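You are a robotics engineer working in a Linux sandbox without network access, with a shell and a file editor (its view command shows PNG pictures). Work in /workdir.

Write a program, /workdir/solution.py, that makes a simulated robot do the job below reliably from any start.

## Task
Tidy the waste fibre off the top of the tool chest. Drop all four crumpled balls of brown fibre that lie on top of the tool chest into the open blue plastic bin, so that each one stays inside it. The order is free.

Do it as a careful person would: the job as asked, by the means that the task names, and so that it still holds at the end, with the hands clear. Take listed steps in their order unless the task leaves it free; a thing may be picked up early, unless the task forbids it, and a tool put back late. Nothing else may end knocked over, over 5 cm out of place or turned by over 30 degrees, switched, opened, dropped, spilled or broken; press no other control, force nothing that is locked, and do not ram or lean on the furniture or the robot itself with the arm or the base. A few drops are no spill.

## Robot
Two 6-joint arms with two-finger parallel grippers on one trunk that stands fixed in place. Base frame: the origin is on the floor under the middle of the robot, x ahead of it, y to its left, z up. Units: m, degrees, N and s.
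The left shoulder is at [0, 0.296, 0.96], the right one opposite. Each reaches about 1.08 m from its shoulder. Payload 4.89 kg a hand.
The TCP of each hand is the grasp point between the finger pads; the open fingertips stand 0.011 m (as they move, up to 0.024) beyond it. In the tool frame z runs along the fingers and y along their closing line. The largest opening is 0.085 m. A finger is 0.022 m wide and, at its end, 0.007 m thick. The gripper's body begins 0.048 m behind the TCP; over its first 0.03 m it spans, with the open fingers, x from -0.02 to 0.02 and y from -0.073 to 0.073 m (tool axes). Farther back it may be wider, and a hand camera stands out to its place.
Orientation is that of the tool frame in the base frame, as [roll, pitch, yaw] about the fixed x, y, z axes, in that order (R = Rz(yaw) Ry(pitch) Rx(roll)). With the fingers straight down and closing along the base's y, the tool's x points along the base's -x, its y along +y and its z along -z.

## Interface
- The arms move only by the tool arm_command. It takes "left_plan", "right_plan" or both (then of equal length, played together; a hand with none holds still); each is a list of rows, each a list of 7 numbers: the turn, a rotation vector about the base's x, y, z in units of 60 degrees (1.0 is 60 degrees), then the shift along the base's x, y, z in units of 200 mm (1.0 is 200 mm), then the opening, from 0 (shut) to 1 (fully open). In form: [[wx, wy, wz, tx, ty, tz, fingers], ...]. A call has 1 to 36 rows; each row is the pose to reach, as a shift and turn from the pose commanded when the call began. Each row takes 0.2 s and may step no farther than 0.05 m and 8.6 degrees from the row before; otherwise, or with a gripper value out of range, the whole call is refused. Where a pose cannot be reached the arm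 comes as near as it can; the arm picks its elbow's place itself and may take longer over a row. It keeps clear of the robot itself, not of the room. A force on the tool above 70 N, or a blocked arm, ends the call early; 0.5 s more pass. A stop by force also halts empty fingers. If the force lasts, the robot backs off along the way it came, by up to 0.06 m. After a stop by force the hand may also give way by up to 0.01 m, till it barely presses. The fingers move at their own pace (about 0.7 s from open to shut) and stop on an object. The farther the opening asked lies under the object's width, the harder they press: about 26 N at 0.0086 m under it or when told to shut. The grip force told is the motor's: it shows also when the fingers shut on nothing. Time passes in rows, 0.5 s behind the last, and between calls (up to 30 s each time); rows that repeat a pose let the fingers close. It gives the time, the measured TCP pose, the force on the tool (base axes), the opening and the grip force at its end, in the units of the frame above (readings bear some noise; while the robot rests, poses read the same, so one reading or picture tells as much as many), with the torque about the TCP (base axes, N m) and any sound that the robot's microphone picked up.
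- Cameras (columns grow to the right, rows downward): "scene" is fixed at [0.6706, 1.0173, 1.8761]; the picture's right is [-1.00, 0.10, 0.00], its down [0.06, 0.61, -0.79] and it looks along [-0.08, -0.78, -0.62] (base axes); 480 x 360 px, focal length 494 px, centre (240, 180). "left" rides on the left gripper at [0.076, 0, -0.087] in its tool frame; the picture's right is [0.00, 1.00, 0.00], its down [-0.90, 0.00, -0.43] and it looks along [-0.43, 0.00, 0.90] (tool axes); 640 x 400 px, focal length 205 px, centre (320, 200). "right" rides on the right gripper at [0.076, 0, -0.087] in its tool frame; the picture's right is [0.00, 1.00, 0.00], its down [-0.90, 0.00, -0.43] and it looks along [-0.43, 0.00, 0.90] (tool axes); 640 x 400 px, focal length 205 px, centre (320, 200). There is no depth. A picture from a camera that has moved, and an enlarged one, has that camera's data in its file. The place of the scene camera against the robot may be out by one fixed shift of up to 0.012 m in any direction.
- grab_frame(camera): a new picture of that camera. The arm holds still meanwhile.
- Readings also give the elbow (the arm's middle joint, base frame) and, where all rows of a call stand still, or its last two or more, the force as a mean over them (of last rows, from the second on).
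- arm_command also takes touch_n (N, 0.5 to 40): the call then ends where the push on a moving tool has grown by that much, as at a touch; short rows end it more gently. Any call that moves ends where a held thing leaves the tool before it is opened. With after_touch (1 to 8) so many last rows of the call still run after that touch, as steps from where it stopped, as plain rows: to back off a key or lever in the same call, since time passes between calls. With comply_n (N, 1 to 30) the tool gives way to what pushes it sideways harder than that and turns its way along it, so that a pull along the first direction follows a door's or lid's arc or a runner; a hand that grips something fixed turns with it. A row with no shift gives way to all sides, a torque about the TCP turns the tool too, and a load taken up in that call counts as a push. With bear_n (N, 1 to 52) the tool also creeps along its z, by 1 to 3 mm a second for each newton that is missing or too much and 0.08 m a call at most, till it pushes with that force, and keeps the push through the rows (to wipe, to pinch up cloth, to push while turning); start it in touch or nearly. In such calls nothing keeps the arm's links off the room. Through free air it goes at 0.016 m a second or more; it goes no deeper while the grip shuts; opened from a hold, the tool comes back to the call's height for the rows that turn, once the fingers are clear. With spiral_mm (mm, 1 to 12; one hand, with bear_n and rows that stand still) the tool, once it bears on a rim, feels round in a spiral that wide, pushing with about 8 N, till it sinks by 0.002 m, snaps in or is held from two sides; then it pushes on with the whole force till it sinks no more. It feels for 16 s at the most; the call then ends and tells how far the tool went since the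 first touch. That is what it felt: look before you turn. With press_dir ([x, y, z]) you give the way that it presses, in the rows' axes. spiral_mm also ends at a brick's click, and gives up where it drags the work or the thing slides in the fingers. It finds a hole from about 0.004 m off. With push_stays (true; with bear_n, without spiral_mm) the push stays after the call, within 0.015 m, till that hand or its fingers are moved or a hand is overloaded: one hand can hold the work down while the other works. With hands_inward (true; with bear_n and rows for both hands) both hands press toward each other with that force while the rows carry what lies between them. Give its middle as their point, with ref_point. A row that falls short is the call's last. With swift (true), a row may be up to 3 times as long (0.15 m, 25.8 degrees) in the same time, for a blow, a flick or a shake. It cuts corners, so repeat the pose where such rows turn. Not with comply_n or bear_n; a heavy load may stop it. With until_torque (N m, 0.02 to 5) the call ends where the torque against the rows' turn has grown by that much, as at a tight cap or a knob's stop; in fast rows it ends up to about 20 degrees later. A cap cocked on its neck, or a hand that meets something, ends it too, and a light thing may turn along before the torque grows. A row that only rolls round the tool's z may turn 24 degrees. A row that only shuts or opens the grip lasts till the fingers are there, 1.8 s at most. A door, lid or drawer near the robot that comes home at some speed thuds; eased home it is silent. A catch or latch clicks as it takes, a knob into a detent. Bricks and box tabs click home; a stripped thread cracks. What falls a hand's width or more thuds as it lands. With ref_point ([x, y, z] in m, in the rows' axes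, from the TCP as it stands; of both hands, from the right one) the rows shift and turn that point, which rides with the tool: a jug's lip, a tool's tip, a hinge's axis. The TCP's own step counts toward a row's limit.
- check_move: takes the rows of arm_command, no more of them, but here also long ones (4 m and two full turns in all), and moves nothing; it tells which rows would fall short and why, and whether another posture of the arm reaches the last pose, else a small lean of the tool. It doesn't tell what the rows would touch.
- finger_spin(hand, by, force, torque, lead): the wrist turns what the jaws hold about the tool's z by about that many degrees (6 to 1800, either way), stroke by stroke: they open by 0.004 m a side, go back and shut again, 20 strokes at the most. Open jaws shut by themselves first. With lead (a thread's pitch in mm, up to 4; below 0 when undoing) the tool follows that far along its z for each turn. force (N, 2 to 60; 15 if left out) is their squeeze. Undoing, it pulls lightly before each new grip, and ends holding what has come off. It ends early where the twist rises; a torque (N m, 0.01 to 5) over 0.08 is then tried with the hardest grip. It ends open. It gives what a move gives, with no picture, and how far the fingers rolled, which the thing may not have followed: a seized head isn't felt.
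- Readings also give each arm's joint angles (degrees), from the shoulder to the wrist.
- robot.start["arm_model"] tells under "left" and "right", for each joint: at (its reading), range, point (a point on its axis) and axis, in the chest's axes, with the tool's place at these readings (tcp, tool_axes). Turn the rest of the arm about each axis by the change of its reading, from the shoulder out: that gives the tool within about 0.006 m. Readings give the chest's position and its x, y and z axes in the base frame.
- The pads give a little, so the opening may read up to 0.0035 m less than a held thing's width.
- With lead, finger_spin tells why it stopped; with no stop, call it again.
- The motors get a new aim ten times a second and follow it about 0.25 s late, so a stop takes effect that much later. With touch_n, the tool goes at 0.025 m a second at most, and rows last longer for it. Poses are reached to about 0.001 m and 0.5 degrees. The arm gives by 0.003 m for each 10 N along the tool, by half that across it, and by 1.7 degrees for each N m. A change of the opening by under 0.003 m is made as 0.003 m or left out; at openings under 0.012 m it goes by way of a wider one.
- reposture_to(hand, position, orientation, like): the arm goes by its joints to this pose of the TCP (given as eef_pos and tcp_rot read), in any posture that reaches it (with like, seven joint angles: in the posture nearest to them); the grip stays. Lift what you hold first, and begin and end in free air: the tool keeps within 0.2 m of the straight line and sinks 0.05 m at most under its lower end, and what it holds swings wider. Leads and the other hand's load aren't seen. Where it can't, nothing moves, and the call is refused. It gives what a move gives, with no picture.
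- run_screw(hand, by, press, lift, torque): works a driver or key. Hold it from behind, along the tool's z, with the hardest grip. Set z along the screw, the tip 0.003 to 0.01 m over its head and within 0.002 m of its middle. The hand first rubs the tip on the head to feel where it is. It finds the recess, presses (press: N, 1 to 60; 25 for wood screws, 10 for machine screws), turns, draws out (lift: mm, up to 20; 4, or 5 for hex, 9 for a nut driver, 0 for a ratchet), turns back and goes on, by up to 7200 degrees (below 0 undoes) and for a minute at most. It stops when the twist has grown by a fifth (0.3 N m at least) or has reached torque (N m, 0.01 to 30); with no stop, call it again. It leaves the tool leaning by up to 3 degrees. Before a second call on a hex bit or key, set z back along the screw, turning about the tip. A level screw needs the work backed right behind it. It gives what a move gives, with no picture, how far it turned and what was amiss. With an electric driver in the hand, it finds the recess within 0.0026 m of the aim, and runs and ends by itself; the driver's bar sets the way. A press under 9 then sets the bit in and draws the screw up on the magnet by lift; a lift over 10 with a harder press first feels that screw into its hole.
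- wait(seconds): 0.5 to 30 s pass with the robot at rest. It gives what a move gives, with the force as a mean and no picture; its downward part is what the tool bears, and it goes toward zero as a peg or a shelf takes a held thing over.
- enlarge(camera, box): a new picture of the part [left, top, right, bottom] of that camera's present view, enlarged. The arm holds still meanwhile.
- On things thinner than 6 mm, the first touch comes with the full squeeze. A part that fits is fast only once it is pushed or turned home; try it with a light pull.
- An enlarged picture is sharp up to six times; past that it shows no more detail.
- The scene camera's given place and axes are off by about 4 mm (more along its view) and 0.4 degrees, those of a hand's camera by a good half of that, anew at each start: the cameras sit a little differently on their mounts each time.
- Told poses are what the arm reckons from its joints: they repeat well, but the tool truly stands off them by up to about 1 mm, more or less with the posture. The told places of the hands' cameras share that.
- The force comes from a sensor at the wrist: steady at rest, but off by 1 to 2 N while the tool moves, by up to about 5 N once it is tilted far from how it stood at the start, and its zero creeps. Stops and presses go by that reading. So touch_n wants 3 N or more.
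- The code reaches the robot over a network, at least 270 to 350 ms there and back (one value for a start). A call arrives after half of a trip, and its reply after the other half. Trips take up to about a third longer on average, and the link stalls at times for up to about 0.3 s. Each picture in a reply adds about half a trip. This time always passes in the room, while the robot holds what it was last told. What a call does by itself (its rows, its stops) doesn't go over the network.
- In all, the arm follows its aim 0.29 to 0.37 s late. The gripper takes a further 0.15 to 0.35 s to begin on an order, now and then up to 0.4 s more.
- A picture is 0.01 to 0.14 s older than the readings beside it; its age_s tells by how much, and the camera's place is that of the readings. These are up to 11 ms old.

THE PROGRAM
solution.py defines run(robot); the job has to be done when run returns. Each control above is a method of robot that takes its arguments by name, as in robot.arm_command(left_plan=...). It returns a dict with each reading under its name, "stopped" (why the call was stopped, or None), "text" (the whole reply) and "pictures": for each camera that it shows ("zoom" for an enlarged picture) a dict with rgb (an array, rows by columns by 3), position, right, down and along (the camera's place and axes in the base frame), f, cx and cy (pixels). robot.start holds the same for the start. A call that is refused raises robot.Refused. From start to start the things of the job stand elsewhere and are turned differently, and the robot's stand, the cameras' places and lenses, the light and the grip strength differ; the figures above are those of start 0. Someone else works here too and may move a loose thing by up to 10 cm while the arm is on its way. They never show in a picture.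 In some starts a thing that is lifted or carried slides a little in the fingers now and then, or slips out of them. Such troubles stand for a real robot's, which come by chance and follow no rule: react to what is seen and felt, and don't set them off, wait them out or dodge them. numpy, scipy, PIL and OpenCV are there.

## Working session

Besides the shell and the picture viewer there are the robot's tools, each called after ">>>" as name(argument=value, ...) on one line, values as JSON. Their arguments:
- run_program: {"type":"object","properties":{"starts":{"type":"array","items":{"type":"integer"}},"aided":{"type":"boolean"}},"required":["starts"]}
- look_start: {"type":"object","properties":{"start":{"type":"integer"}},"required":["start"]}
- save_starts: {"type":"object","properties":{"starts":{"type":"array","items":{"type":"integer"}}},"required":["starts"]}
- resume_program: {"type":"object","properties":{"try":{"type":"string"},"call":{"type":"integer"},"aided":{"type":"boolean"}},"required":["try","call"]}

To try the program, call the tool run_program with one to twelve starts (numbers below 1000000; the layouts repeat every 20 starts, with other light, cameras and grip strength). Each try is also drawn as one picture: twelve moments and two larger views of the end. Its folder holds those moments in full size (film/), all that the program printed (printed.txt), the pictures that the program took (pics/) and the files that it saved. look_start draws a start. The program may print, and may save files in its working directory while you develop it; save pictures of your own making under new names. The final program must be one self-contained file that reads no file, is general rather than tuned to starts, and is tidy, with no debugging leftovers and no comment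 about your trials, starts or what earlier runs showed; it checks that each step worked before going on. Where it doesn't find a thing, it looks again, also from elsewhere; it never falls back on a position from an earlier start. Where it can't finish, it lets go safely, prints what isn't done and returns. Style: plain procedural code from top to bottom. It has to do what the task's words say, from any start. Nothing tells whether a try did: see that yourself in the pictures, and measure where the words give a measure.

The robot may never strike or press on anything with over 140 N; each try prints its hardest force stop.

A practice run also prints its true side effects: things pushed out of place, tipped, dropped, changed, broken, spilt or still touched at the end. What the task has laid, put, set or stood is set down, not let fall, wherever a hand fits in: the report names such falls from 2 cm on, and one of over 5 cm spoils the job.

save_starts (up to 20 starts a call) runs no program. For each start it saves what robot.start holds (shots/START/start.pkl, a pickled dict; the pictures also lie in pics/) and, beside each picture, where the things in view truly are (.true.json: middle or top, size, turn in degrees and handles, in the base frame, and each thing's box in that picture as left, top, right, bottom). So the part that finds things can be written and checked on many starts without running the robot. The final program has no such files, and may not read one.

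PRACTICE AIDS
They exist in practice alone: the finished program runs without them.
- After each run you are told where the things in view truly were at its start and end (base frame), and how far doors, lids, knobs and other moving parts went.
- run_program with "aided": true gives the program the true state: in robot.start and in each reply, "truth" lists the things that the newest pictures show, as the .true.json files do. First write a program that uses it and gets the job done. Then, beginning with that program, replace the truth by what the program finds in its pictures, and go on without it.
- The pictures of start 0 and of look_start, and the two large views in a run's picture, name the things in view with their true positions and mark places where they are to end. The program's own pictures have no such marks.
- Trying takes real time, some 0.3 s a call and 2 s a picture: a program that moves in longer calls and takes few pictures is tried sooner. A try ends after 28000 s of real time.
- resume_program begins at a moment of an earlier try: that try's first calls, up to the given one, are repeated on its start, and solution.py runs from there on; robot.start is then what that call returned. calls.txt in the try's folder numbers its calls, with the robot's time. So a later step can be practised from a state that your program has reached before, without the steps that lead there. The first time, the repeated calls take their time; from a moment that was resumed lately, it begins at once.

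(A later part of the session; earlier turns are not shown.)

>>> run_program(starts=[100,201,302,403,504,605,706,807,908,1009,1110,1217])

```text
start 100: the program ran to its end; ended at 319 s after 149 calls; force stops 0; side effects: none; picture: runs/009_start100/film.png
truly, at the start (base frame, m): matted fibre clump middle [0.588, -0.246, 0.987], turned -18.0 degrees; parts bin middle [0.63, -0.002, 1.022], turned -82.0 degrees; matted fibre clump middle [0.814, -0.19, 0.985], turned -106.0 degrees; matted fibre clump middle [0.649, 0.175, 0.982], turned 104.0 degrees; matted fibre clump middle [0.659, 0.313, 0.985], turned 178.0 degrees
truly, at the end (base frame, m): matted fibre clump middle [0.622, 0.022, 0.991], turned -22.0 degrees; parts bin middle [0.63, -0.002, 1.022], turned -82.0 degrees; matted fibre clump middle [0.59, -0.041, 0.979], turned -152.0 degrees; matted fibre clump middle [0.694, 0.034, 0.993], turned -79.0 degrees; matted fibre clump middle [0.714, -0.024, 0.978], turned -18.0 degrees
truly, parts that move: top tool chest drawer slides from 0 (shut) to 375 (open) mm: 0 at the start, 0 to 0 on the way, 0 at the end; second tool chest drawer slides from 0 (shut) to 375 (open) mm: 0 at the start, 0 to 0 on the way, 0 at the end; third tool chest drawer slides from 0 (shut) to 375 (open) mm: 0 at the start, 0 to 0 on the way, 0 at the end
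Done: all four balls are in the bin.

start 201: the program ran to its end; ended at 335 s after 153 calls; force stops 0; side effects: none; picture: runs/009_start201/film.png
truly, at the start (base frame, m): matted fibre clump middle [0.807, -0.241, 0.987], turned 97.0 degrees; parts bin middle [0.814, 0.006, 1.022], turned -92.0 degrees; matted fibre clump middle [0.873, -0.113, 0.985], turned 0.0 degrees; matted fibre clump middle [0.669, 0.145, 0.982], turned 38.0 degrees; matted fibre clump middle [0.625, 0.252, 0.985], turned 78.0 degrees
truly, at the end (base frame, m): matted fibre clump middle [0.765, -0.004, 0.979], turned -28.0 degrees; parts bin middle [0.814, 0.006, 1.022], turned -92.0 degrees; matted fibre clump middle [0.803, 0.042, 0.979], turned 104.0 degrees; matted fibre clump middle [0.881, 0.007, 0.986], turned 100.0 degrees; matted fibre clump middle [0.817, -0.018, 0.989], turned -177.0 degrees
truly, parts that move: top tool chest drawer slides from 0 (shut) to 375 (open) mm: 0 at the start, 0 to 0 on the way, 0 at the end; second tool chest drawer slides from 0 (shut) to 375 (open) mm: 0 at the start, 0 to 0 on the way, 0 at the end; third tool chest drawer slides from 0 (shut) to 375 (open) mm: 0 at the start, 0 to 0 on the way, 0 at the end; fourth tool chest drawer slides from 0 (shut) to 375 (open) mm: 0 at the start, 0 to 0 on the way, 0 at the end
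Done: all four balls are in the bin.

start 302: the program ran to its end; ended at 311 s after 141 calls; force stops 0; side effects: none; picture: runs/009_start302/film.png
truly, at the start (base frame, m): matted fibre clump middle [0.53, -0.224, 0.987], turned 143.0 degrees; parts bin middle [0.759, 0.019, 1.022], turned -160.0 degrees; matted fibre clump middle [0.707, -0.194, 0.985], turned -67.0 degrees; matted fibre clump middle [0.53, 0.244, 0.982], turned -17.0 degrees; matted fibre clump middle [0.62, 0.23, 0.985], turned -21.0 degrees
truly, at the end (base frame, m): matted fibre clump middle [0.73, -0.017, 0.985], turned 139.0 degrees; parts bin middle [0.759, 0.019, 1.022], turned -160.0 degrees; matted fibre clump middle [0.793, 0.023, 0.979], turned -41.0 degrees; matted fibre clump middle [0.743, 0.053, 0.983], turned -41.0 degrees; matted fibre clump middle [0.758, -0.056, 0.989], turned -41.0 degrees
truly, parts that move: top tool chest drawer slides from 0 (shut) to 375 (open) mm: 0 at the start, 0 to 0 on the way, 0 at the end; second tool chest drawer slides from 0 (shut) to 375 (open) mm: 0 at the start, 0 to 0 on the way, 0 at the end; third tool chest drawer slides from 0 (shut) to 375 (open) mm: 0 at the start, 0 to 0 on the way, 0 at the end; fourth tool chest drawer slides from 0 (shut) to 375 (open) mm: 0 at the start, 0 to 0 on the way, 0 at the end
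Done: all four balls are in the bin.

start 403: the program ran to its end; ended at 282 s after 137 calls; force stops 0; side effects: none; picture: runs/009_start403/film.png
truly, at the start (base frame, m): matted fibre clump middle [0.641, -0.111, 0.987], turned -90.0 degrees; parts bin middle [0.644, 0.058, 1.022], turned -83.0 degrees; matted fibre clump middle [0.596, -0.228, 0.985], turned -124.0 degrees; matted fibre clump middle [0.502, 0.251, 0.982], turned 19.0 degrees; matted fibre clump middle [0.612, 0.248, 0.985], turned -147.0 degrees; top tool chest drawer middle [0.541, -0.03, 0.872], slid to 0.0 (shut 0.0, open 0.375)
truly, at the end (base frame, m): matted fibre clump middle [0.633, 0.101, 0.991], turned -117.0 degrees; parts bin middle [0.644, 0.058, 1.022], turned -83.0 degrees; matted fibre clump middle [0.607, 0.038, 0.979], turned -178.0 degrees; matted fibre clump middle [0.727, 0.091, 0.986], turned 151.0 degrees; matted fibre clump middle [0.687, 0.066, 0.989], turned -118.0 degrees
truly, parts that move: top tool chest drawer slides from 0 (shut) to 375 (open) mm: 0 at the start, 0 to 0 on the way, 0 at the end; second tool chest drawer slides from 0 (shut) to 375 (open) mm: 0 at the start, 0 to 0 on the way, 0 at the end; third tool chest drawer slides from 0 (shut) to 375 (open) mm: 0 at the start, 0 to 0 on the way, 0 at the end
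Done: all four balls are in the bin.

start 504: the program ran to its end; ended at 332 s after 143 calls; force stops 0; side effects: none; picture: runs/009_start504/film.png
truly, at the start (base frame, m): matted fibre clump middle [0.564, -0.049, 0.987], turned -144.0 degrees; parts bin middle [0.765, -0.046, 1.022], turned 0.0 degrees; matted fibre clump middle [0.634, -0.318, 0.985], turned 173.0 degrees; matted fibre clump middle [0.505, 0.182, 0.982], turned 96.0 degrees; matted fibre clump middle [0.668, 0.194, 0.985], turned -67.0 degrees
truly, at the end (base frame, m): matted fibre clump middle [0.735, -0.06, 0.991], turned 158.0 degrees; parts bin middle [0.765, -0.046, 1.022], turned 0.0 degrees; matted fibre clump middle [0.805, -0.002, 0.979], turned -60.0 degrees; matted fibre clump middle [0.77, -0.036, 0.996], turned -4.0 degrees; matted fibre clump middle [0.719, -0.01, 0.983], turned -85.0 degrees
truly, parts that move: top tool chest drawer slides from 0 (shut) to 375 (open) mm: 0 at the start, 0 to 0 on the way, 0 at the end; second tool chest drawer slides from 0 (shut) to 375 (open) mm: 0 at the start, 0 to 0 on the way, 0 at the end; third tool chest drawer slides from 0 (shut) to 375 (open) mm: 0 at the start, 0 to 0 on the way, 0 at the end
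Done: all four balls are in the bin.

start 605: the program ran to its end; ended at 314 s after 149 calls; force stops 0; side effects: none; picture: runs/009_start605/film.png
truly, at the start (base frame, m): matted fibre clump middle [0.641, -0.23, 0.987], turned -101.0 degrees; parts bin middle [0.678, 0.026, 1.022], turned -70.0 degrees; matted fibre clump middle [0.794, -0.161, 0.985], turned -73.0 degrees; matted fibre clump middle [0.855, 0.306, 0.982], turned 152.0 degrees; matted fibre clump middle [0.553, 0.216, 0.985], turned 11.0 degrees
truly, at the end (base frame, m): matted fibre clump middle [0.706, 0.012, 0.991], turned -45.0 degrees; parts bin middle [0.678, 0.026, 1.022], turned -70.0 degrees; matted fibre clump middle [0.619, 0.02, 0.987], turned -82.0 degrees; matted fibre clump middle [0.675, -0.02, 0.984], turned 58.0 degrees; matted fibre clump middle [0.678, 0.063, 0.978], turned 9.0 degrees
truly, parts that move: top tool chest drawer slides from 0 (shut) to 375 (open) mm: 0 at the start, 0 to 0 on the way, 0 at the end; second tool chest drawer slides from 0 (shut) to 375 (open) mm: 0 at the start, 0 to 0 on the way, 0 at the end; third tool chest drawer slides from 0 (shut) to 375 (open) mm: 0 at the start, 0 to 0 on the way, 0 at the end; fourth tool chest drawer slides from 0 (shut) to 375 (open) mm: 0 at the start, 0 to 0 on the way, 0 at the end
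Done: all four balls are in the bin.

start 706: the program ran to its end; ended at 320 s after 145 calls; force stops 0; side effects: none; picture: runs/009_start706/film.png
truly, at the start (base frame, m): matted fibre clump middle [0.521, -0.155, 0.987], turned -45.0 degrees; parts bin middle [0.611, 0.017, 1.022], turned 111.0 degrees; matted fibre clump middle [0.572, -0.233, 0.985], turned -84.0 degrees; matted fibre clump middle [0.642, 0.195, 0.982], turned -106.0 degrees; matted fibre clump middle [0.492, 0.233, 0.985], turned 167.0 degrees
truly, at the end (base frame, m): matted fibre clump middle [0.582, 0.028, 0.991], turned 29.0 degrees; parts bin middle [0.611, 0.017, 1.022], turned 111.0 degrees; matted fibre clump middle [0.628, -0.018, 0.992], turned 169.0 degrees; matted fibre clump middle [0.623, 0.046, 0.986], turned -107.0 degrees; matted fibre clump middle [0.577, -0.015, 0.978], turned -160.0 degrees
truly, parts that move: top tool chest drawer slides from 0 (shut) to 375 (open) mm: 0 at the start, 0 to 0 on the way, 0 at the end; second tool chest drawer slides from 0 (shut) to 375 (open) mm: 0 at the start, 0 to 0 on the way, 0 at the end; third tool chest drawer slides from 0 (shut) to 375 (open) mm: 0 at the start, 0 to 0 on the way, 0 at the end; fourth tool chest drawer slides from 0 (shut) to 375 (open) mm: 0 at the start, 0 to 0 on the way, 0 at the end
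Done: all four balls are in the bin.

start 807: the program ran to its end; ended at 308 s after 150 calls; force stops 0; side effects: none; picture: runs/009_start807/film.png
truly, at the start (base frame, m): matted fibre clump middle [0.512, -0.185, 0.987], turned -4.0 degrees; parts bin middle [0.663, 0.007, 1.022], turned -157.0 degrees; matted fibre clump middle [0.637, -0.21, 0.985], turned 41.0 degrees; matted fibre clump middle [0.492, 0.231, 0.982], turned -86.0 degrees; matted fibre clump middle [0.622, 0.22, 0.985], turned 39.0 degrees
truly, at the end (base frame, m): matted fibre clump middle [0.644, -0.012, 0.991], turned 10.0 degrees; parts bin middle [0.663, 0.007, 1.022], turned -157.0 degrees; matted fibre clump middle [0.654, 0.036, 0.989], turned 31.0 degrees; matted fibre clump middle [0.64, 0.081, 0.986], turned -147.0 degrees; matted fibre clump middle [0.688, -0.018, 0.983], turned 145.0 degrees; pipe offcut middle [0.706, 0.24, 0.98], turned 90.0 degrees
truly, parts that move: top tool chest drawer slides from 0 (shut) to 375 (open) mm: 0 at the start, 0 to 0 on the way, 0 at the end; second tool chest drawer slides from 0 (shut) to 375 (open) mm: 0 at the start, 0 to 0 on the way, 0 at the end; third tool chest drawer slides from 0 (shut) to 375 (open) mm: 0 at the start, 0 to 0 on the way, 0 at the end
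Done: all four balls are in the bin.

start 908: the program ran to its end; ended at 352 s after 156 calls; force stops 0; side effects: none; picture: runs/009_start908/film.png
truly, at the start (base frame, m): matted fibre clump middle [0.499, -0.123, 0.987], turned -122.0 degrees; parts bin middle [0.738, 0.076, 1.022], turned 92.0 degrees; matted fibre clump middle [0.872, -0.111, 0.985], turned -65.0 degrees; matted fibre clump middle [0.665, 0.321, 0.982], turned 28.0 degrees; matted fibre clump middle [0.505, 0.372, 0.985], turned 2.0 degrees
truly, at the end (base frame, m): matted fibre clump middle [0.724, 0.122, 0.991], turned -146.0 degrees; parts bin middle [0.738, 0.076, 1.022], turned 92.0 degrees; matted fibre clump middle [0.742, 0.084, 1.0], turned 16.0 degrees; matted fibre clump middle [0.719, 0.041, 0.983], turned 39.0 degrees; matted fibre clump middle [0.783, 0.1, 0.989], turned -30.0 degrees
truly, parts that move: top tool chest drawer slides from 0 (shut) to 375 (open) mm: 0 at the start, 0 to 0 on the way, 0 at the end; second tool chest drawer slides from 0 (shut) to 375 (open) mm: 0 at the start, 0 to 0 on the way, 0 at the end; third tool chest drawer slides from 0 (shut) to 375 (open) mm: 0 at the start, 0 to 0 on the way, 0 at the end; fourth tool chest drawer slides from 0 (shut) to 375 (open) mm: 0 at the start, 0 to 0 on the way, 0 at the end
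Done: all four balls are in the bin.

start 1009: the program ran to its end; ended at 356 s after 163 calls; force stops 0; side effects: none; picture: runs/009_start1009/film.png
truly, at the start (base frame, m): matted fibre clump middle [0.542, -0.13, 0.987], turned 74.0 degrees; parts bin middle [0.551, 0.072, 1.022], turned -116.0 degrees; matted fibre clump middle [0.631, -0.253, 0.985], turned 68.0 degrees; matted fibre clump middle [0.539, 0.257, 0.982], turned -88.0 degrees; matted fibre clump middle [0.763, 0.17, 0.985], turned -82.0 degrees; top tool chest drawer middle [0.541, -0.03, 0.872], slid to 0.0 (shut 0.0, open 0.375)
truly, at the end (base frame, m): matted fibre clump middle [0.55, 0.044, 0.991], turned 100.0 degrees; parts bin middle [0.551, 0.072, 1.022], turned -116.0 degrees; matted fibre clump middle [0.542, 0.089, 0.989], turned 38.0 degrees; matted fibre clump middle [0.63, 0.051, 0.983], turned -126.0 degrees; matted fibre clump middle [0.595, 0.096, 0.979], turned -77.0 degrees
truly, parts that move: top tool chest drawer slides from 0 (shut) to 375 (open) mm: 0 at the start, 0 to 0 on the way, 0 at the end; second tool chest drawer slides from 0 (shut) to 375 (open) mm: 0 at the start, 0 to 0 on the way, 0 at the end; third tool chest drawer slides from 0 (shut) to 375 (open) mm: 0 at the start, 0 to 0 on the way, 0 at the end; fourth tool chest drawer slides from 0 (shut) to 375 (open) mm: 0 at the start, 0 to 0 on the way, 0 at the end
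Done: all four balls are in the bin.

start 1110: the program ran to its end; ended at 306 s after 145 calls; force stops 0; side effects: none; picture: runs/009_start1110/film.png
truly, at the start (base frame, m): matted fibre clump middle [0.579, -0.07, 0.987], turned -164.0 degrees; parts bin middle [0.743, 0.021, 1.022], turned 172.0 degrees; matted fibre clump middle [0.829, -0.227, 0.985], turned -114.0 degrees; matted fibre clump middle [0.585, 0.24, 0.982], turned 153.0 degrees; matted fibre clump middle [0.559, 0.055, 0.985], turned -7.0 degrees
truly, at the end (base frame, m): matted fibre clump middle [0.701, 0.067, 0.991], turned 169.0 degrees; parts bin middle [0.743, 0.021, 1.022], turned 172.0 degrees; matted fibre clump middle [0.749, 0.069, 0.993], turned -105.0 degrees; matted fibre clump middle [0.738, 0.003, 0.983], turned 118.0 degrees; matted fibre clump middle [0.794, 0.082, 0.981], turned -83.0 degrees
truly, parts that move: top tool chest drawer slides from 0 (shut) to 375 (open) mm: 0 at the start, 0 to 0 on the way, 0 at the end; second tool chest drawer slides from 0 (shut) to 375 (open) mm: 0 at the start, 0 to 0 on the way, 0 at the end; third tool chest drawer slides from 0 (shut) to 375 (open) mm: 0 at the start, 0 to 0 on the way, 0 at the end; fourth tool chest drawer slides from 0 (shut) to 375 (open) mm: 0 at the start, 0 to 0 on the way, 0 at the end
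Done: all four balls are in the bin.

start 1217: the program ran to its end; ended at 319 s after 149 calls; force stops 0; side effects: none; picture: runs/009_start1217/film.png
truly, at the start (base frame, m): matted fibre clump middle [0.845, -0.208, 0.987], turned -17.0 degrees; parts bin middle [0.628, 0.174, 1.022], turned -70.0 degrees; matted fibre clump middle [0.581, -0.274, 0.985], turned 57.0 degrees; matted fibre clump middle [0.498, -0.005, 0.982], turned 60.0 degrees; matted fibre clump middle [0.827, 0.32, 0.985], turned 159.0 degrees
truly, at the end (base frame, m): matted fibre clump middle [0.65, 0.148, 0.981], turned 8.0 degrees; parts bin middle [0.628, 0.174, 1.022], turned -70.0 degrees; matted fibre clump middle [0.597, 0.175, 0.989], turned 76.0 degrees; matted fibre clump middle [0.64, 0.205, 0.983], turned 105.0 degrees; matted fibre clump middle [0.716, 0.159, 0.978], turned -45.0 degrees
truly, parts that move: top tool chest drawer slides from 0 (shut) to 375 (open) mm: 0 at the start, 0 to 0 on the way, 0 at the end; second tool chest drawer slides from 0 (shut) to 375 (open) mm: 0 at the start, 0 to 0 on the way, 0 at the end; third tool chest drawer slides from 0 (shut) to 375 (open) mm: 0 at the start, 0 to 0 on the way, 0 at the end; fourth tool chest drawer slides from 0 (shut) to 375 (open) mm: 0 at the start, 0 to 0 on the way, 0 at the end
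Done: all four balls are in the bin.
```

```bash
cd /workdir && ls runs && python dev/ev.py runs/009_ ; wc -l dev/main.py
```

```text
002_start0
003_start0
004_start0
004_start1
004_start10
004_start11
004_start2
004_start3
004_start4
004_start5
004_start6
004_start7
004_start8
004_start9
005_start12
005_start13
005_start14
005_start15
005_start16
005_start17
005_start18
005_start19
005_start21
005_start24
005_start29
005_start31
006_start0
007_start1
007_start11
007_start13
007_start18
007_start19
007_start8
008_start22
008_start23
008_start25
008_start26
008_start27
008_start30
008_start32
008_start34
008_start35
008_start36
008_start44
008_start49
009_start100
009_start1009
009_start1110
009_start1217
009_start201
009_start302
009_start403
009_start504
009_start605
009_start706
009_start807
009_start908
== runs/009_start100 Done: all four balls are in the bin.
   grips 0.04/2.7N 0.0396/0.0N 0.034/-0.1N 0.0545/0.0N
== runs/009_start201 Done: all four balls are in the bin.
   grips 0.04/2.7N 0.0465/1.4N 0.0387/0.3N 0.0527/-0.7N
== runs/009_start302 Done: all four balls are in the bin.
   grips 0.0448/1.0N 0.0392/1.7N 0.0456/0.4N 0.052/3.0N
== runs/009_start403 Done: all four balls are in the bin.
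   look#18 cmd t=196.2 r [  0.603   0.009   1.155  -0.047  14.422 -86.599] w=0.0204 F=[0.1, 0.2, -0.6] stopped in row 13 (right hand): the held thing left the tool; the commanded pose is now the measured one ['heard: thud']
   grips 0.0436/0.6N 0.04/0.2N 0.0416/2.4N 0.0416/0.3N
== runs/009_start504 Done: all four balls are in the bin.
   look#19 cmd t=225.9 l [   0.767   -0.029    1.065   -7.933  -13.813 -164.921] w=0.026 F=[0.2, 0.1, -0.9] stopped in row 15 (left hand): the force on the tool changed by as much as was asked; the commanded pose now lies on the row's line, as far along as t 
   look#25 cmd t=295.1 l [ 0.75  -0.028  1.051 -6.877 -4.228  0.147] w=0.0385 F=[0.3, 0.3, 0.9] stopped in row 17 (left hand): the force on the tool changed by as much as was asked; the commanded pose now lies on the row's line, as far along as t 
   grips 0.044/0.7N 0.0519/1.0N 0.0411/-0.1N 0.0385/-0.2N
== runs/009_start605 Done: all four balls are in the bin.
   grips 0.05/0.6N 0.0481/0.2N 0.0416/-0.5N 0.0496/1.2N
== runs/009_start706 Done: all four balls are in the bin.
   look#26 cmd t=289.1 r [  0.624   0.009   1.046   0.187  -0.123 -59.8  ] w=0.0385 F=[-0.1, -0.7, 1.8] stopped in row 19 (right hand): the force on the tool changed by as much as was asked; the commanded pose now lies on the row's line, as far along as  
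   grips 0.0511/2.7N 0.0444/0.0N 0.0448/3.2N 0.0441/5.4N
== runs/009_start807 Done: all four balls are in the bin.
   grips 0.0411/0.5N 0.0421/0.4N 0.0403/2.7N 0.0455/0.2N
== runs/009_start908 Done: all four balls are in the bin.
   grips 0.0405/2.8N 0.0394/3.8N 0.0452/0.9N 0.052/0.3N
== runs/009_start1009 Done: all four balls are in the bin.
   look#5 reach_in -> False 0.6s
   look#5 pick -> False 1.2s
   grips 0.0456/0.8N 0.0449/0.5N 0.046/0.2N 0.0384/2.8N
== runs/009_start1110 Done: all four balls are in the bin.
   look#26 cmd t=271.1 r [ 0.731  0.054  1.047 -0.072 -8.1    0.193] w=0.0417 F=[0.7, 0.0, 3.1] stopped in row 18 (right hand): the force on the tool changed by as much as was asked; the commanded pose now lies on the row's line, as far along as  
   grips 0.0423/0.6N 0.0476/0.0N 0.0423/0.5N 0.0417/3.8N
== runs/009_start1217 Done: all four balls are in the bin.
   grips 0.0444/2.9N 0.0405/0.5N 0.0444/3.2N 0.0387/-0.1N
994 dev/main.py
```

```bash
cd /workdir && sed -n 1,520p dev/main.py
```

```text
"""Drop the four fibre balls from the top of the tool chest into the blue bin.

The pictures are laid onto a map of the chest's top, where the balls (brown), the bin (blue) and
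the pipe offcut (white) are found. For each ball a hand and an attitude are chosen that keep clear
of everything else. The hand looks again at each stage of its way, as things may have been moved.

A pose is six numbers: the TCP (m), the tool's tilt from straight down as a turn about the base's
x and y, and its yaw (degrees).
"""
import functools
import itertools

import cv2
import numpy as np
from scipy.spatial.transform import Rotation

HANDS = ("left", "right")
CAMERAS = (*HANDS, "scene")
OTHER = {"left": "right", "right": "left"}
SIDE = {"left": 1.0, "right": -1.0}
BALLS = 4
ROUNDS = 16

# Sizes of the things (m).
BALL_RADIUS, BALL_MIDDLE = 0.025, 0.02
BIN_HALF = np.array([0.075, 0.1175])
BIN_HEIGHT, BIN_LOW_END, BIN_WALL, BIN_LEDGE = 0.125, 0.07, 0.005, 0.016
PIPE_RADIUS, PIPE_HEIGHT = 0.02, 0.04
LIP_HALF, LIP_HEIGHT = 0.005, 0.012
WALL_GAP = 0.03

# A ball's outline (m and square metres); blur makes it larger on the dark mat than in the light bin.
LONGEST_BALL = 0.098
LEAST_BALL_AREA, LARGEST_IN_BIN, LARGEST_ON_MAT = 0.0006, 0.0034, 0.0058

# The arm and the hand (m).
UPPER_ARM, FOREARM, SHOULDER_OFFSET, WRIST_LINK, TOOL_LENGTH = 0.425, 0.392, 0.134, 0.1, 0.242
FULL_STRETCH = 0.805
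OPEN = 0.085
ROW_UNITS = np.array([60, 60, 60, 0.2, 0.2, 0.2, OPEN])
GRASP_HEIGHT = 0.028
CARRY_HEIGHT = BIN_HEIGHT + 0.07
AMPLE_ROOM, BIN_MARGIN = 0.02, 0.012
TOUCH = 6.0
HAND_CAMERA = (0.076, 0, -0.087)
DOWN = Rotation.from_euler("y", 180, degrees=True)

# Where the hands look over the whole top, and where one waits while the other works.
SURVEY = {"left": (0.56, 0.23, 1.40, 0, -6, 0), "right": (0.56, -0.19, 1.40, 0, -6, 0)}
ASIDE = {"left": (0.54, 0.42, 1.40, 0, -6, 0), "right": (0.54, -0.38, 1.40, 0, -6, 0)}

# The map: rows run along the base's x, columns along its y.
CELL = 0.002
CORNER = np.array([0.25, -0.65])
GRID = CORNER + CELL * np.stack(np.mgrid[:500, :676], axis=-1).astype(np.float32)


# ---------------------------------------------------------------- geometry

def rotation(pose):
    """The tool's rotation for one pose or an array of poses."""
    pose = np.asarray(pose, float)
    tilt = Rotation.from_rotvec(pose[..., 3:6] * [1, 1, 0], degrees=True)
    yaw = Rotation.from_rotvec(pose[..., 3:6] * [0, 0, 1], degrees=True)
    return tilt * yaw * DOWN


def measured_pose(world, hand):
    """The pose as read; the last joint tells which way round the yaw is wound."""
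    reading = world["reading"]
    turn = Rotation.from_euler("xyz", reading[hand + "_tcp_rot"], degrees=True) * DOWN.inv()
    _, _, z, w = turn.as_quat()
    joints = reading[hand + "_joint angles"]
    wound = SIDE[hand] * (joints[6] - joints[0])
    yaw = wound + (np.degrees(2 * np.arctan2(z, w)) - wound + 180) % 360 - 180
    tilt = (turn * Rotation.from_euler("z", -yaw, degrees=True)).as_rotvec(degrees=True)
    return np.array([*reading[hand + "_eef_pos"], tilt[0], tilt[1], yaw])


def backed_off(pose, distance):
    """The pose drawn back along the fingers."""
    pose = np.array(pose, float)
    pose[..., :3] -= np.asarray(distance)[..., None] * rotation(pose).apply([0, 0, 1])
    return pose


def overhead(world, pose):
    """The pose drawn back along the fingers up to the carrying height."""
    pose = np.asarray(pose, float)
    rise = world["z"] + CARRY_HEIGHT - pose[..., 2]
    return backed_off(pose, rise / -rotation(pose).apply([0, 0, 1])[..., 2])


def at_height(pose, z):
    pose = np.array(pose, float)
    pose[..., 2] = z
    return pose


def solve_arm(world, hand, poses):
    """Whether each pose is within reach, and the arm's links there as (start, end, radius)."""
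    poses = np.atleast_2d(poses)
    axes = rotation(poses).as_matrix()
    base = world["base"][hand]
    wrist = poses[:, :3] - TOOL_LENGTH * axes[:, :, 2]
    dx, dy, _ = (wrist - base).T
    heading = np.arctan2(dy, dx) + SIDE[hand] * np.arcsin(np.minimum(SHOULDER_OFFSET / np.hypot(dx, dy), 1))
    across = np.column_stack([-np.sin(heading), np.cos(heading), np.zeros(len(poses))])
    outward = SIDE[hand] * across
    link = np.cross(axes[:, :, 2], across)
    link /= np.linalg.norm(link, axis=1, keepdims=True)
    knuckle = wrist - WRIST_LINK * link
    forearm_end = knuckle + SHOULDER_OFFSET * outward
    stretch = np.linalg.norm(forearm_end - base, axis=1, keepdims=True)
    line = (forearm_end - base) / stretch
    along = np.minimum((stretch ** 2 + UPPER_ARM ** 2 - FOREARM ** 2) / (2 * stretch), UPPER_ARM)
    elbow = base + along * line + np.sqrt(UPPER_ARM ** 2 - along ** 2) * np.cross(line, across)
    roll = np.degrees(np.arctan2((axes[:, :, 1] * link).sum(1), -(axes[:, :, 0] * link).sum(1)))
    wound = poses[:, 5] - np.degrees(heading)
    roll = wound + (-roll - wound + 180) % 360 - 180
    reached = (stretch[:, 0] < FULL_STRETCH) & (np.hypot(dx, dy) > 2 * SHOULDER_OFFSET) & (np.abs(roll) < 168)
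    inset = -SHOULDER_OFFSET * outward
    links = [(wrist + 0.09 * axes[:, :, 2], wrist - 0.03 * axes[:, :, 2], 0.044),
             (wrist, knuckle - 0.03 * link, 0.046),
             (knuckle - 0.03 * outward, forearm_end + 0.01 * outward, 0.05),
             (forearm_end, elbow, 0.05),
             (elbow + 0.02 * outward, elbow + 1.2 * inset, 0.07),
             (elbow + inset, base + inset, 0.065)]
    return reached, links


@functools.cache
def block(xs, y_from, y_to, zs):
    """Points over a block in the tool frame whose range in y runs from y_from to y_to along z."""
    def steps(span):
        return np.linspace(0, 1, int(np.ceil(abs(span[1] - span[0]) / 0.014)) + 1)

    u, v, w = np.meshgrid(steps(xs), steps(max(y_from, y_to, key=np.ptp)), steps(zs))
    skin = (u % 1 == 0) | (v % 1 == 0) | (w % 1 == 0)
    u, v, w = u[skin], v[skin], w[skin]
    y = (1 - w) * np.interp(v, (0, 1), y_from) + w * np.interp(v, (0, 1), y_to)
    return np.column_stack([np.interp(u, (0, 1), xs), y, np.interp(w, (0, 1), zs)])


def fingertip(width):
    """How far the fingertips stand beyond the TCP at this opening."""
    return np.interp(width, (0, 0.042, 0.068, OPEN), (0.024, 0.022, 0.017, 0.011))


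def hand_blocks(width):
    """The fingers, the palm, the body, the box on it, and the camera with its stalk."""
    half, tip = width / 2, fingertip(width)
    pad, knee = (half, half + 0.008), (half - 0.002, half + 0.032)
    finger = [block((-0.011, 0.011), pad, (half, half + 0.014), (tip, tip - 0.01)),
              block((-0.011, 0.011), (half, half + 0.014), (half, half + 0.016), (tip - 0.01, tip - 0.04)),
              block((-0.014, 0.014), (half - 0.002, half + 0.016), knee, (tip - 0.038, tip - 0.048)),
              block((-0.02, 0.02), knee, (0.005, 0.068), (tip - 0.048, -0.097))]
    body = [block((-0.02, 0.02), (-0.02, 0.02), (-0.042, 0.042), (-0.048, -0.085)),
            block((-0.0375, 0.0375), (-0.032, 0.032), (-0.032, 0.032), (-0.1, -0.16)),
            block((-0.055, -0.03), (-0.017, 0.017), (-0.017, 0.017), (-0.084, -0.123)),
            block((0.0375, 0.065), (-0.006, 0.006), (-0.006, 0.006), (-0.102, -0.128)),
            block((0.064, 0.098), (-0.013, 0.013), (-0.013, 0.013), (-0.084, -0.117))]
    return finger + [part * [1, -1, 1] for part in finger] + body


def ball_points(radius):
    points = np.array([p for p in itertools.product((-1, 0, 1), repeat=3) if any(p)], float)
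    return radius * points / np.linalg.norm(points, axis=1, keepdims=True)


def turned_axes(yaw):
    """The x and y axes turned by this yaw, as columns."""
    c, s = np.cos(np.radians(yaw)), np.sin(np.radians(yaw))
    return np.array([[c, -s], [s, c]])


def in_bin_frame(world, xy):
    """Coordinates across the bin and along it, away from its low end."""
    return (xy - world["bin"][:2]) @ turned_axes(world["bin"][2])


def outside_bin(world, xy):
    """Distance from the bin's footprint, below zero within it."""
    return outside_box(in_bin_frame(world, xy), BIN_HALF)


def outside_top(world, xy):
    """Distance from the middle of the lip round the chest's top, below zero within it."""
    return outside_box((xy - world["middle"]) @ world["axes"], world["half"])


def outside_box(local, half):
    over = np.abs(local) - half
    return prism_distance(over[..., 0], over[..., 1])


def prism_distance(beside, above):
    """Signed distance to a solid, given the signed distances to two of its bounds."""
    return np.hypot(np.maximum(beside, 0), np.maximum(above, 0)) + np.minimum(np.maximum(beside, above), 0)


def wall_distance(world, points):
    return world["half"][0] + WALL_GAP - (points[..., :2] - world["middle"]) @ world["axes"][:, 0]


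def clearance(world, points, balls=()):
    """Distance of each point from the wall, the chest, the bin, the pipe and the given balls.

    The chest is known best and can't be knocked over, so it counts as a little farther than it is.
    """
    xy, height = points[..., :2], points[..., 2] - world["z"]
    distances = [wall_distance(world, points), 3 * height + 0.005,
                 prism_distance(-outside_top(world, xy) - LIP_HALF, height - LIP_HEIGHT) + 0.006,
                 prism_distance(outside_bin(world, xy), height - BIN_HEIGHT)]
    if world["pipe"] is not None:
        beside = np.linalg.norm(xy - world["pipe"][:2], axis=-1) - PIPE_RADIUS
        distances.append(prism_distance(beside, height - PIPE_HEIGHT))
    for ball in balls:
        centre = [*ball["xy"], world["z"] + BALL_RADIUS]
        distances.append(np.linalg.norm(points - centre, axis=-1) - BALL_RADIUS)
    return np.min(distances, axis=0)


def placed(poses, tool_points):
    """Points of the tool in the base frame, for each pose."""
    poses = np.atleast_2d(poses)
    return poses[:, None, :3] + tool_points @ rotation(poses).as_matrix().transpose(0, 2, 1)


def arm_room(world, hand, poses):
    """The least clearance of the wrist and the forearm over these poses."""
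    return min(clearance(world, np.linspace(start, end, 10)).min() - radius - 0.005
               for start, end, radius in solve_arm(world, hand, poses)[1][:4])


def room(world, hand, poses, width, balls=()):
    """The least clearance of the hand and the arm over these poses."""
    points = placed(poses, np.vstack(hand_blocks(width)))
    return min(clearance(world, points, balls).min(), arm_room(world, hand, poses))


# ---------------------------------------------------------------- seeing

def project(picture, points):
    """Pixel coordinates and depth of points in the base frame."""
    offset = points - np.asarray(picture["position"])
    depth = offset @ np.asarray(picture["along"])
    scale = picture["f"] / np.maximum(depth, 1e-3)
    u = picture["cx"] - 0.5 + scale * (offset @ np.asarray(picture["right"]))
    v = picture["cy"] - 0.5 + scale * (offset @ np.asarray(picture["down"]))
    return np.stack([u, v], axis=-1), depth


def robot_mask(world, camera, picture):
    """The pixels that the robot, and a ball that it holds, may cover."""
    mask = np.zeros(np.shape(picture["rgb"])[:2], np.uint8)
    for hand in HANDS:
        pose = measured_pose(world, hand)
        parts = hand_blocks(world["reading"][hand + "_grip_width"])
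        if camera == hand:
            parts = parts[:-2]
        if holds_ball(world, hand):
            parts.append(ball_points(0.045))
        parts = [pose[:3] + rotation(pose).apply(part) for part in parts]
        if camera != hand:
            parts += [(np.linspace(start, end, 8) + ball_points(1.25 * radius)).reshape(-1, 3)
                      for start, end, radius in solve_arm(world, hand, pose)[1]]
        for part in parts:
            pixels, depth = project(picture, part)
            if np.count_nonzero(depth > 0.01) > 2:
                cv2.fillConvexPoly(mask, cv2.convexHull(pixels[depth > 0.01].astype(np.int32)), 1)
    return cv2.dilate(mask, disc(6)) > 0


def disc(radius):
    return cv2.getStructuringElement(cv2.MORPH_ELLIPSE, (2 * radius + 1, 2 * radius + 1))


def opened(mask, radius):
    return cv2.morphologyEx(mask.astype(np.uint8), cv2.MORPH_OPEN, disc(radius)) > 0


def closed(mask, radius):
    return cv2.morphologyEx(mask.astype(np.uint8), cv2.MORPH_CLOSE, disc(radius)) > 0


def blobs(mask, least_area):
    """The connected parts of a map as masks, the largest first."""
    _, labels, stats, _ = cv2.connectedComponentsWithStats(mask.astype(np.uint8))
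    areas = stats[1:, cv2.CC_STAT_AREA] * CELL ** 2
    return [labels == i + 1 for i in np.argsort(-areas) if areas[i] >= least_area]


def colours(rgb):
    """Masks of brown and of blue, by ratios of the channels so that the brightness doesn't matter."""
    red, green, blue = np.moveaxis(rgb, -1, 0)
    warm = (red - blue) / (red + blue + 12)
    ruddy = (red - green) / (red + green + 12)
    return (warm > 0.11) & (ruddy > 0.06), warm < -0.15


def make_view(world, camera, picture, z):
    """A picture laid onto the level plane at height z; it has most detail where it is near and seen from above."""
    pixels, depth = project(picture, np.dstack([GRID, np.full(GRID.shape[:2], z, np.float32)]))
    pixels = np.clip(pixels, -10, 10000).astype(np.float32)
    rgb = cv2.GaussianBlur(np.asarray(picture["rgb"], np.float32), (0, 0), 0.8)
    rgb = cv2.remap(rgb, pixels, None, cv2.INTER_LINEAR, borderMode=cv2.BORDER_REPLICATE)
    free = (~robot_mask(world, camera, picture)).astype(np.uint8)
    seen = (cv2.remap(free, pixels, None, cv2.INTER_NEAREST) > 0) & (depth > 0.02)
    rgb = cv2.GaussianBlur(rgb, (0, 0), 0.8) * world["balance"].get(camera, 1.0)
    brown, blue = colours(rgb)
    eye = np.asarray(picture["position"], float)
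    distance = np.hypot(np.linalg.norm(GRID - eye[:2], axis=2), eye[2] - z)
    steepness = ((eye[2] - z) / distance).astype(np.float32)
    detail = (steepness ** 2 / distance * (1.0 if camera in HANDS else 0.1)).astype(np.float32)
    return {"camera": camera, "eye": eye, "z": z, "seen": seen, "steepness": steepness, "detail": detail,
            "rgb": rgb, "grey": rgb.mean(axis=2), "brown": brown, "blue": blue}


def lip_points(view):
    """The cells on thin blue lines, such as the lip round the chest's top."""
    red, _, blue = np.moveaxis(view["rgb"], -1, 0)
    ridge = cv2.morphologyEx((blue - red) / (blue + red + 12), cv2.MORPH_TOPHAT, disc(8))
    return GRID[(ridge > 0.07) & view["seen"]]


def straight_edges(points):
    """The two strongest straight lines that lie far apart, across x and across y, and the strength of each."""
    edges, strength = np.zeros((2, 2)), np.zeros((2, 2))
    for axis in (0, 1):
        values = np.sort(points[:, axis])
        votes = np.searchsorted(values, values + 0.005) - np.searchsorted(values, values - 0.005)
        for side in (0, 1):
            peak = values[votes.argmax()]
            edges[axis, side], strength[axis, side] = values[np.abs(values - peak) < 0.009].mean(), votes.max()
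            votes[np.abs(values - peak) < 0.38] = 0
    return np.sort(edges, axis=1), strength


def find_top(world, pictures):
    """Find the lip of the chest's top in the pictures of both hands; the parallax tells the top's height."""
    views = [make_view(world, hand, pictures[hand], world["z"]) for hand in HANDS]
    lips = [lip_points(view) for view in views]
    if min(len(lip) for lip in lips) < 500:
        return None
    axes = max((turned_axes(yaw) for yaw in np.arange(-15, 15.1, 0.5)),
               key=lambda axes: sum(straight_edges(lip @ axes)[1].sum() for lip in lips))
    (left, left_strength), (right, right_strength) = (straight_edges(lip @ axes) for lip in lips)
    if np.abs(left - right)[0].max() > 0.02 or min(left_strength.min(), right_strength.min()) < 200:
        return None
    low, high = ((left + right) / 2).T
    world.update(axes=axes, middle=axes @ (low + high) / 2, half=(high - low) / 2)
    baseline = (views[0]["eye"] - views[1]["eye"])[:2] @ axes[:, 1]
    parallax = (right - left)[1].mean()
    return world["z"] + (views[0]["eye"][2] - world["z"]) * parallax / (baseline + parallax)


def white_balance(world, pictures):
    """Gains that make the mat on the top grey in each camera."""
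    for camera, picture in pictures.items():
        world["balance"].pop(camera, None)
        view = make_view(world, camera, picture, world["z"])
        mat = view["seen"] & ~view["blue"] & (outside_top(world, GRID) < -0.03)
        if np.count_nonzero(mat) > 2000:
            colour = np.median(view["rgb"][mat], axis=0)
            world["balance"][camera] = (colour.mean() / colour).astype(np.float32)


def bin_faces(world, pose):
    """The floor and the four walls of the bin."""
    corners = pose[:2] + (BIN_HALF * [[-1, -1], [1, -1], [1, 1], [-1, 1]]) @ turned_axes(pose[2]).T
    z = world["z"]
    faces = [np.column_stack([corners, [z] * 4])]
    for i, height in enumerate((BIN_LOW_END, BIN_HEIGHT, BIN_HEIGHT, BIN_HEIGHT)):
        a, b = corners[i], corners[(i + 1) % 4]
        faces.append(np.array([[*a, z], [*b, z], [*b, z + height], [*a, z + height]]))
    return faces


def pipe_faces(world, pose):
    angles = np.linspace(0, 2 * np.pi, 12, endpoint=False)
    ring = pose[:2] + PIPE_RADIUS * np.column_stack([np.cos(angles), np.sin(angles)])
    return [np.vstack([np.column_stack([ring, [world["z"] + h] * 12]) for h in (0, PIPE_HEIGHT)])]


def silhouette(view, faces):
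    """The cells of a view that convex faces cover."""
    mask = np.zeros(GRID.shape[:2], np.uint8)
    eye = view["eye"]
    for face in faces:
        scale = (eye[2] - view["z"]) / np.maximum(eye[2] - face[:, 2:], 0.005)
        cells = (eye[:2] + (face[:, :2] - eye[:2]) * scale - CORNER) / CELL
        cv2.fillConvexPoly(mask, cv2.convexHull(np.round(16 * cells[:, ::-1]).astype(np.int32)), 1, shift=4)
    return mask


def covered(world, views, evidence, faces, pose):
    """The evidence, in square metres, that a shape's silhouettes cover at this pose (x, y, yaw)."""
    shape = faces(world, pose)
    masks = [silhouette(view, shape) for view in views]
    return CELL ** 2 * sum(cv2.mean(e, m)[0] * cv2.countNonZero(m) for e, m in zip(evidence, masks))


def fit_shape(world, views, evidence, faces, starts, turns):
    """The pose at which a shape covers the most evidence, and that evidence."""
    score = functools.partial(covered, world, views, evidence, faces)

    def climb(pose, sizes):
        best = score(pose)
        for size in sizes:
            moves = [size * np.array([x, y, 0]) for x, y in itertools.product((-1, 0, 1), repeat=2) if x or y]
            moves += [np.array([0, 0, sign * 500 * size]) for sign in (-1, 1) if turns]
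            improved = True
            while improved:
                improved = False
                for step in moves:
                    value = score(pose + step)
                    if value > best + 1e-6:
                        pose, best, improved = pose + step, value, True
        return pose, best

    starts = sorted((np.array(start, float) for start in starts), key=score, reverse=True)[:4]
    pose, _ = max((climb(start, (0.012, 0.005)) for start in starts), key=lambda fit: fit[1])
    ends = [pose, pose + [0, 0, 180]] if turns else [pose]
    return max((climb(end, (0.004, 0.002, 0.001)) for end in ends), key=lambda fit: fit[1])


def blob_middle(view, blob, z):
    """Where the ray through the middle of a blob passes height z."""
    rays = np.column_stack([GRID[blob], np.full(np.count_nonzero(blob), view["z"])]) - view["eye"]
    ray = (rays / np.linalg.norm(rays, axis=1, keepdims=True) ** 4).sum(axis=0)
    return (view["eye"] + ray * (z - view["eye"][2]) / ray[2])[:2]


def find_bin(world, views):
    """Fit the bin's outline to the blue of the views; the white label on it counts neither way."""
    evidence, starts = [], []
    for view in views:
        blue = opened(closed(view["blue"], 2), 5) & view["seen"]
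        plain = view["seen"] & ~view["blue"] & ~view["brown"]
        for blob in blobs(blue & (outside_top(world, GRID) < 0.1), 0.008)[:1]:
            middle = blob_middle(view, blob, world["z"] + BIN_HEIGHT / 2)
            starts += [(*middle, yaw) for yaw in range(0, 180, 15)]
            bright = view["grey"] > np.median(view["grey"][blob])
            plain &= ~(bright & closed(view["blue"], 14))
        evidence.append((blue.astype(np.float32) - plain) * np.minimum(view["detail"], 2.0))
    if not starts:
        return
    if world["bin"] is not None:
        starts.append(world["bin"])
    pose, support = fit_shape(world, views, evidence, bin_faces, starts, turns=True)
    if support > 0.02 and outside_top(world, pose[:2]) < 0:
        world["bin"] = pose


def find_pipe(world, views):
    """Fit the pipe to the bright cells; the mat glares in flat views, so those are left out."""
    evidence, starts = [], []
    for view in views:
        eye = view["eye"]
        on_mat = eye[:2] + (GRID - eye[:2]) * (eye[2] - world["z"]) / (eye[2] - view["z"])
        over_mat = np.maximum(outside_top(world, on_mat), outside_top(world, GRID)) < -LIP_HALF - 0.008
        behind_bin = cv2.dilate(silhouette(view, bin_faces(world, world["bin"])), disc(4)) > 0
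        known = view["seen"] & over_mat & ~behind_bin & ~closed(view["brown"], 5) & ~view["blue"]
        known &= view["steepness"] > 0.5
        level = np.median(view["grey"][known]) if known.any() else 255
        bright = opened(closed(view["grey"] > min(2.3 * level, level + 80), 5), 3) & known
        evidence.append((bright - 0.5 * (known & ~bright)).astype(np.float32) * view["steepness"])
        starts += [(*blob_middle(view, blob, view["z"]), 0) for blob in blobs(bright, 0.0003)[:3]]
    if world["pipe"] is not None and covered(world, views, evidence, pipe_faces, world["pipe"]) > -0.0002:
        starts = [world["pipe"]]
    if starts:
        pose, support = fit_shape(world, views, evidence, pipe_faces, starts, turns=False)
        if support > 0.0005:
            world["pipe"] = pose


def find_balls(world, views):
    """Renew each cell of the map from the view that sees it best, then part the brown cells into balls."""
    best = np.zeros(GRID.shape[:2], np.float32)
    walls = bin_faces(world, world["bin"])[1:]
    for wall in walls:
        wall[:2, 2] += BALL_MIDDLE
    for view in views:
        brown = opened(closed(view["brown"], 2), 2)
        hidden = silhouette(view, walls)
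        hidden |= cv2.dilate(hidden, disc(5)) & ~brown
        weight = view["detail"] * view["seen"] * (hidden == 0)
        better = weight > best
        world["brown"][better] = brown[better]
        world["eye"][better] = view["eye"]
        best = np.maximum(best, weight)
    brown = world["brown"] & (outside_top(world, GRID) < 0.02)
    within = outside_bin(world, GRID) < 0
    world["loose"] = part_into_balls(world, brown & ~within, LARGEST_ON_MAT)
    world["binned"] = part_into_balls(world, brown & within, LARGEST_IN_BIN)


def describe_ball(world, cells, eyes):
    """The middle of some brown cells, and their spread and area with the stretch of a slanted view undone."""
    rays = np.column_stack([cells, np.full(len(cells), world["z"] + BALL_MIDDLE)]) - eyes
    distance = np.linalg.norm(rays, axis=1)
    steepness = -rays[:, 2] / distance
    slant = (rays[:, :2] / distance[:, None]).mean(axis=0)
    unstretch = np.eye(2) - np.outer(slant, slant) / (1 + steepness.mean())
    return {"xy": np.average(cells, axis=0, weights=steepness / distance ** 3), "unstretch": unstretch,
            "spread": np.cov(unstretch @ cells.T), "area": steepness.sum() * CELL ** 2}


def part_into_balls(world, brown, largest_area):
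    """Split each brown blob until no part is larger or longer than a ball."""
    balls = []
    for blob in blobs(opened(brown, 3), LEAST_BALL_AREA):
        cells, eyes = GRID[blob], world["eye"][blob]
        for count in range(1, BALLS + 1):
            cv2.setRNGSeed(0)
            labels = cv2.kmeans(cells.astype(np.float32), count, None, (cv2.TERM_CRITERIA_MAX_ITER, 20, 0), 4,
                                cv2.KMEANS_PP_CENTERS)[1]
            parts = [describe_ball(world, cells[own], eyes[own]) for own in labels.T == np.arange(count)[:, None]]
            length = max(4 * np.sqrt(np.linalg.eigvalsh(part["spread"]).max()) for part in parts)
```

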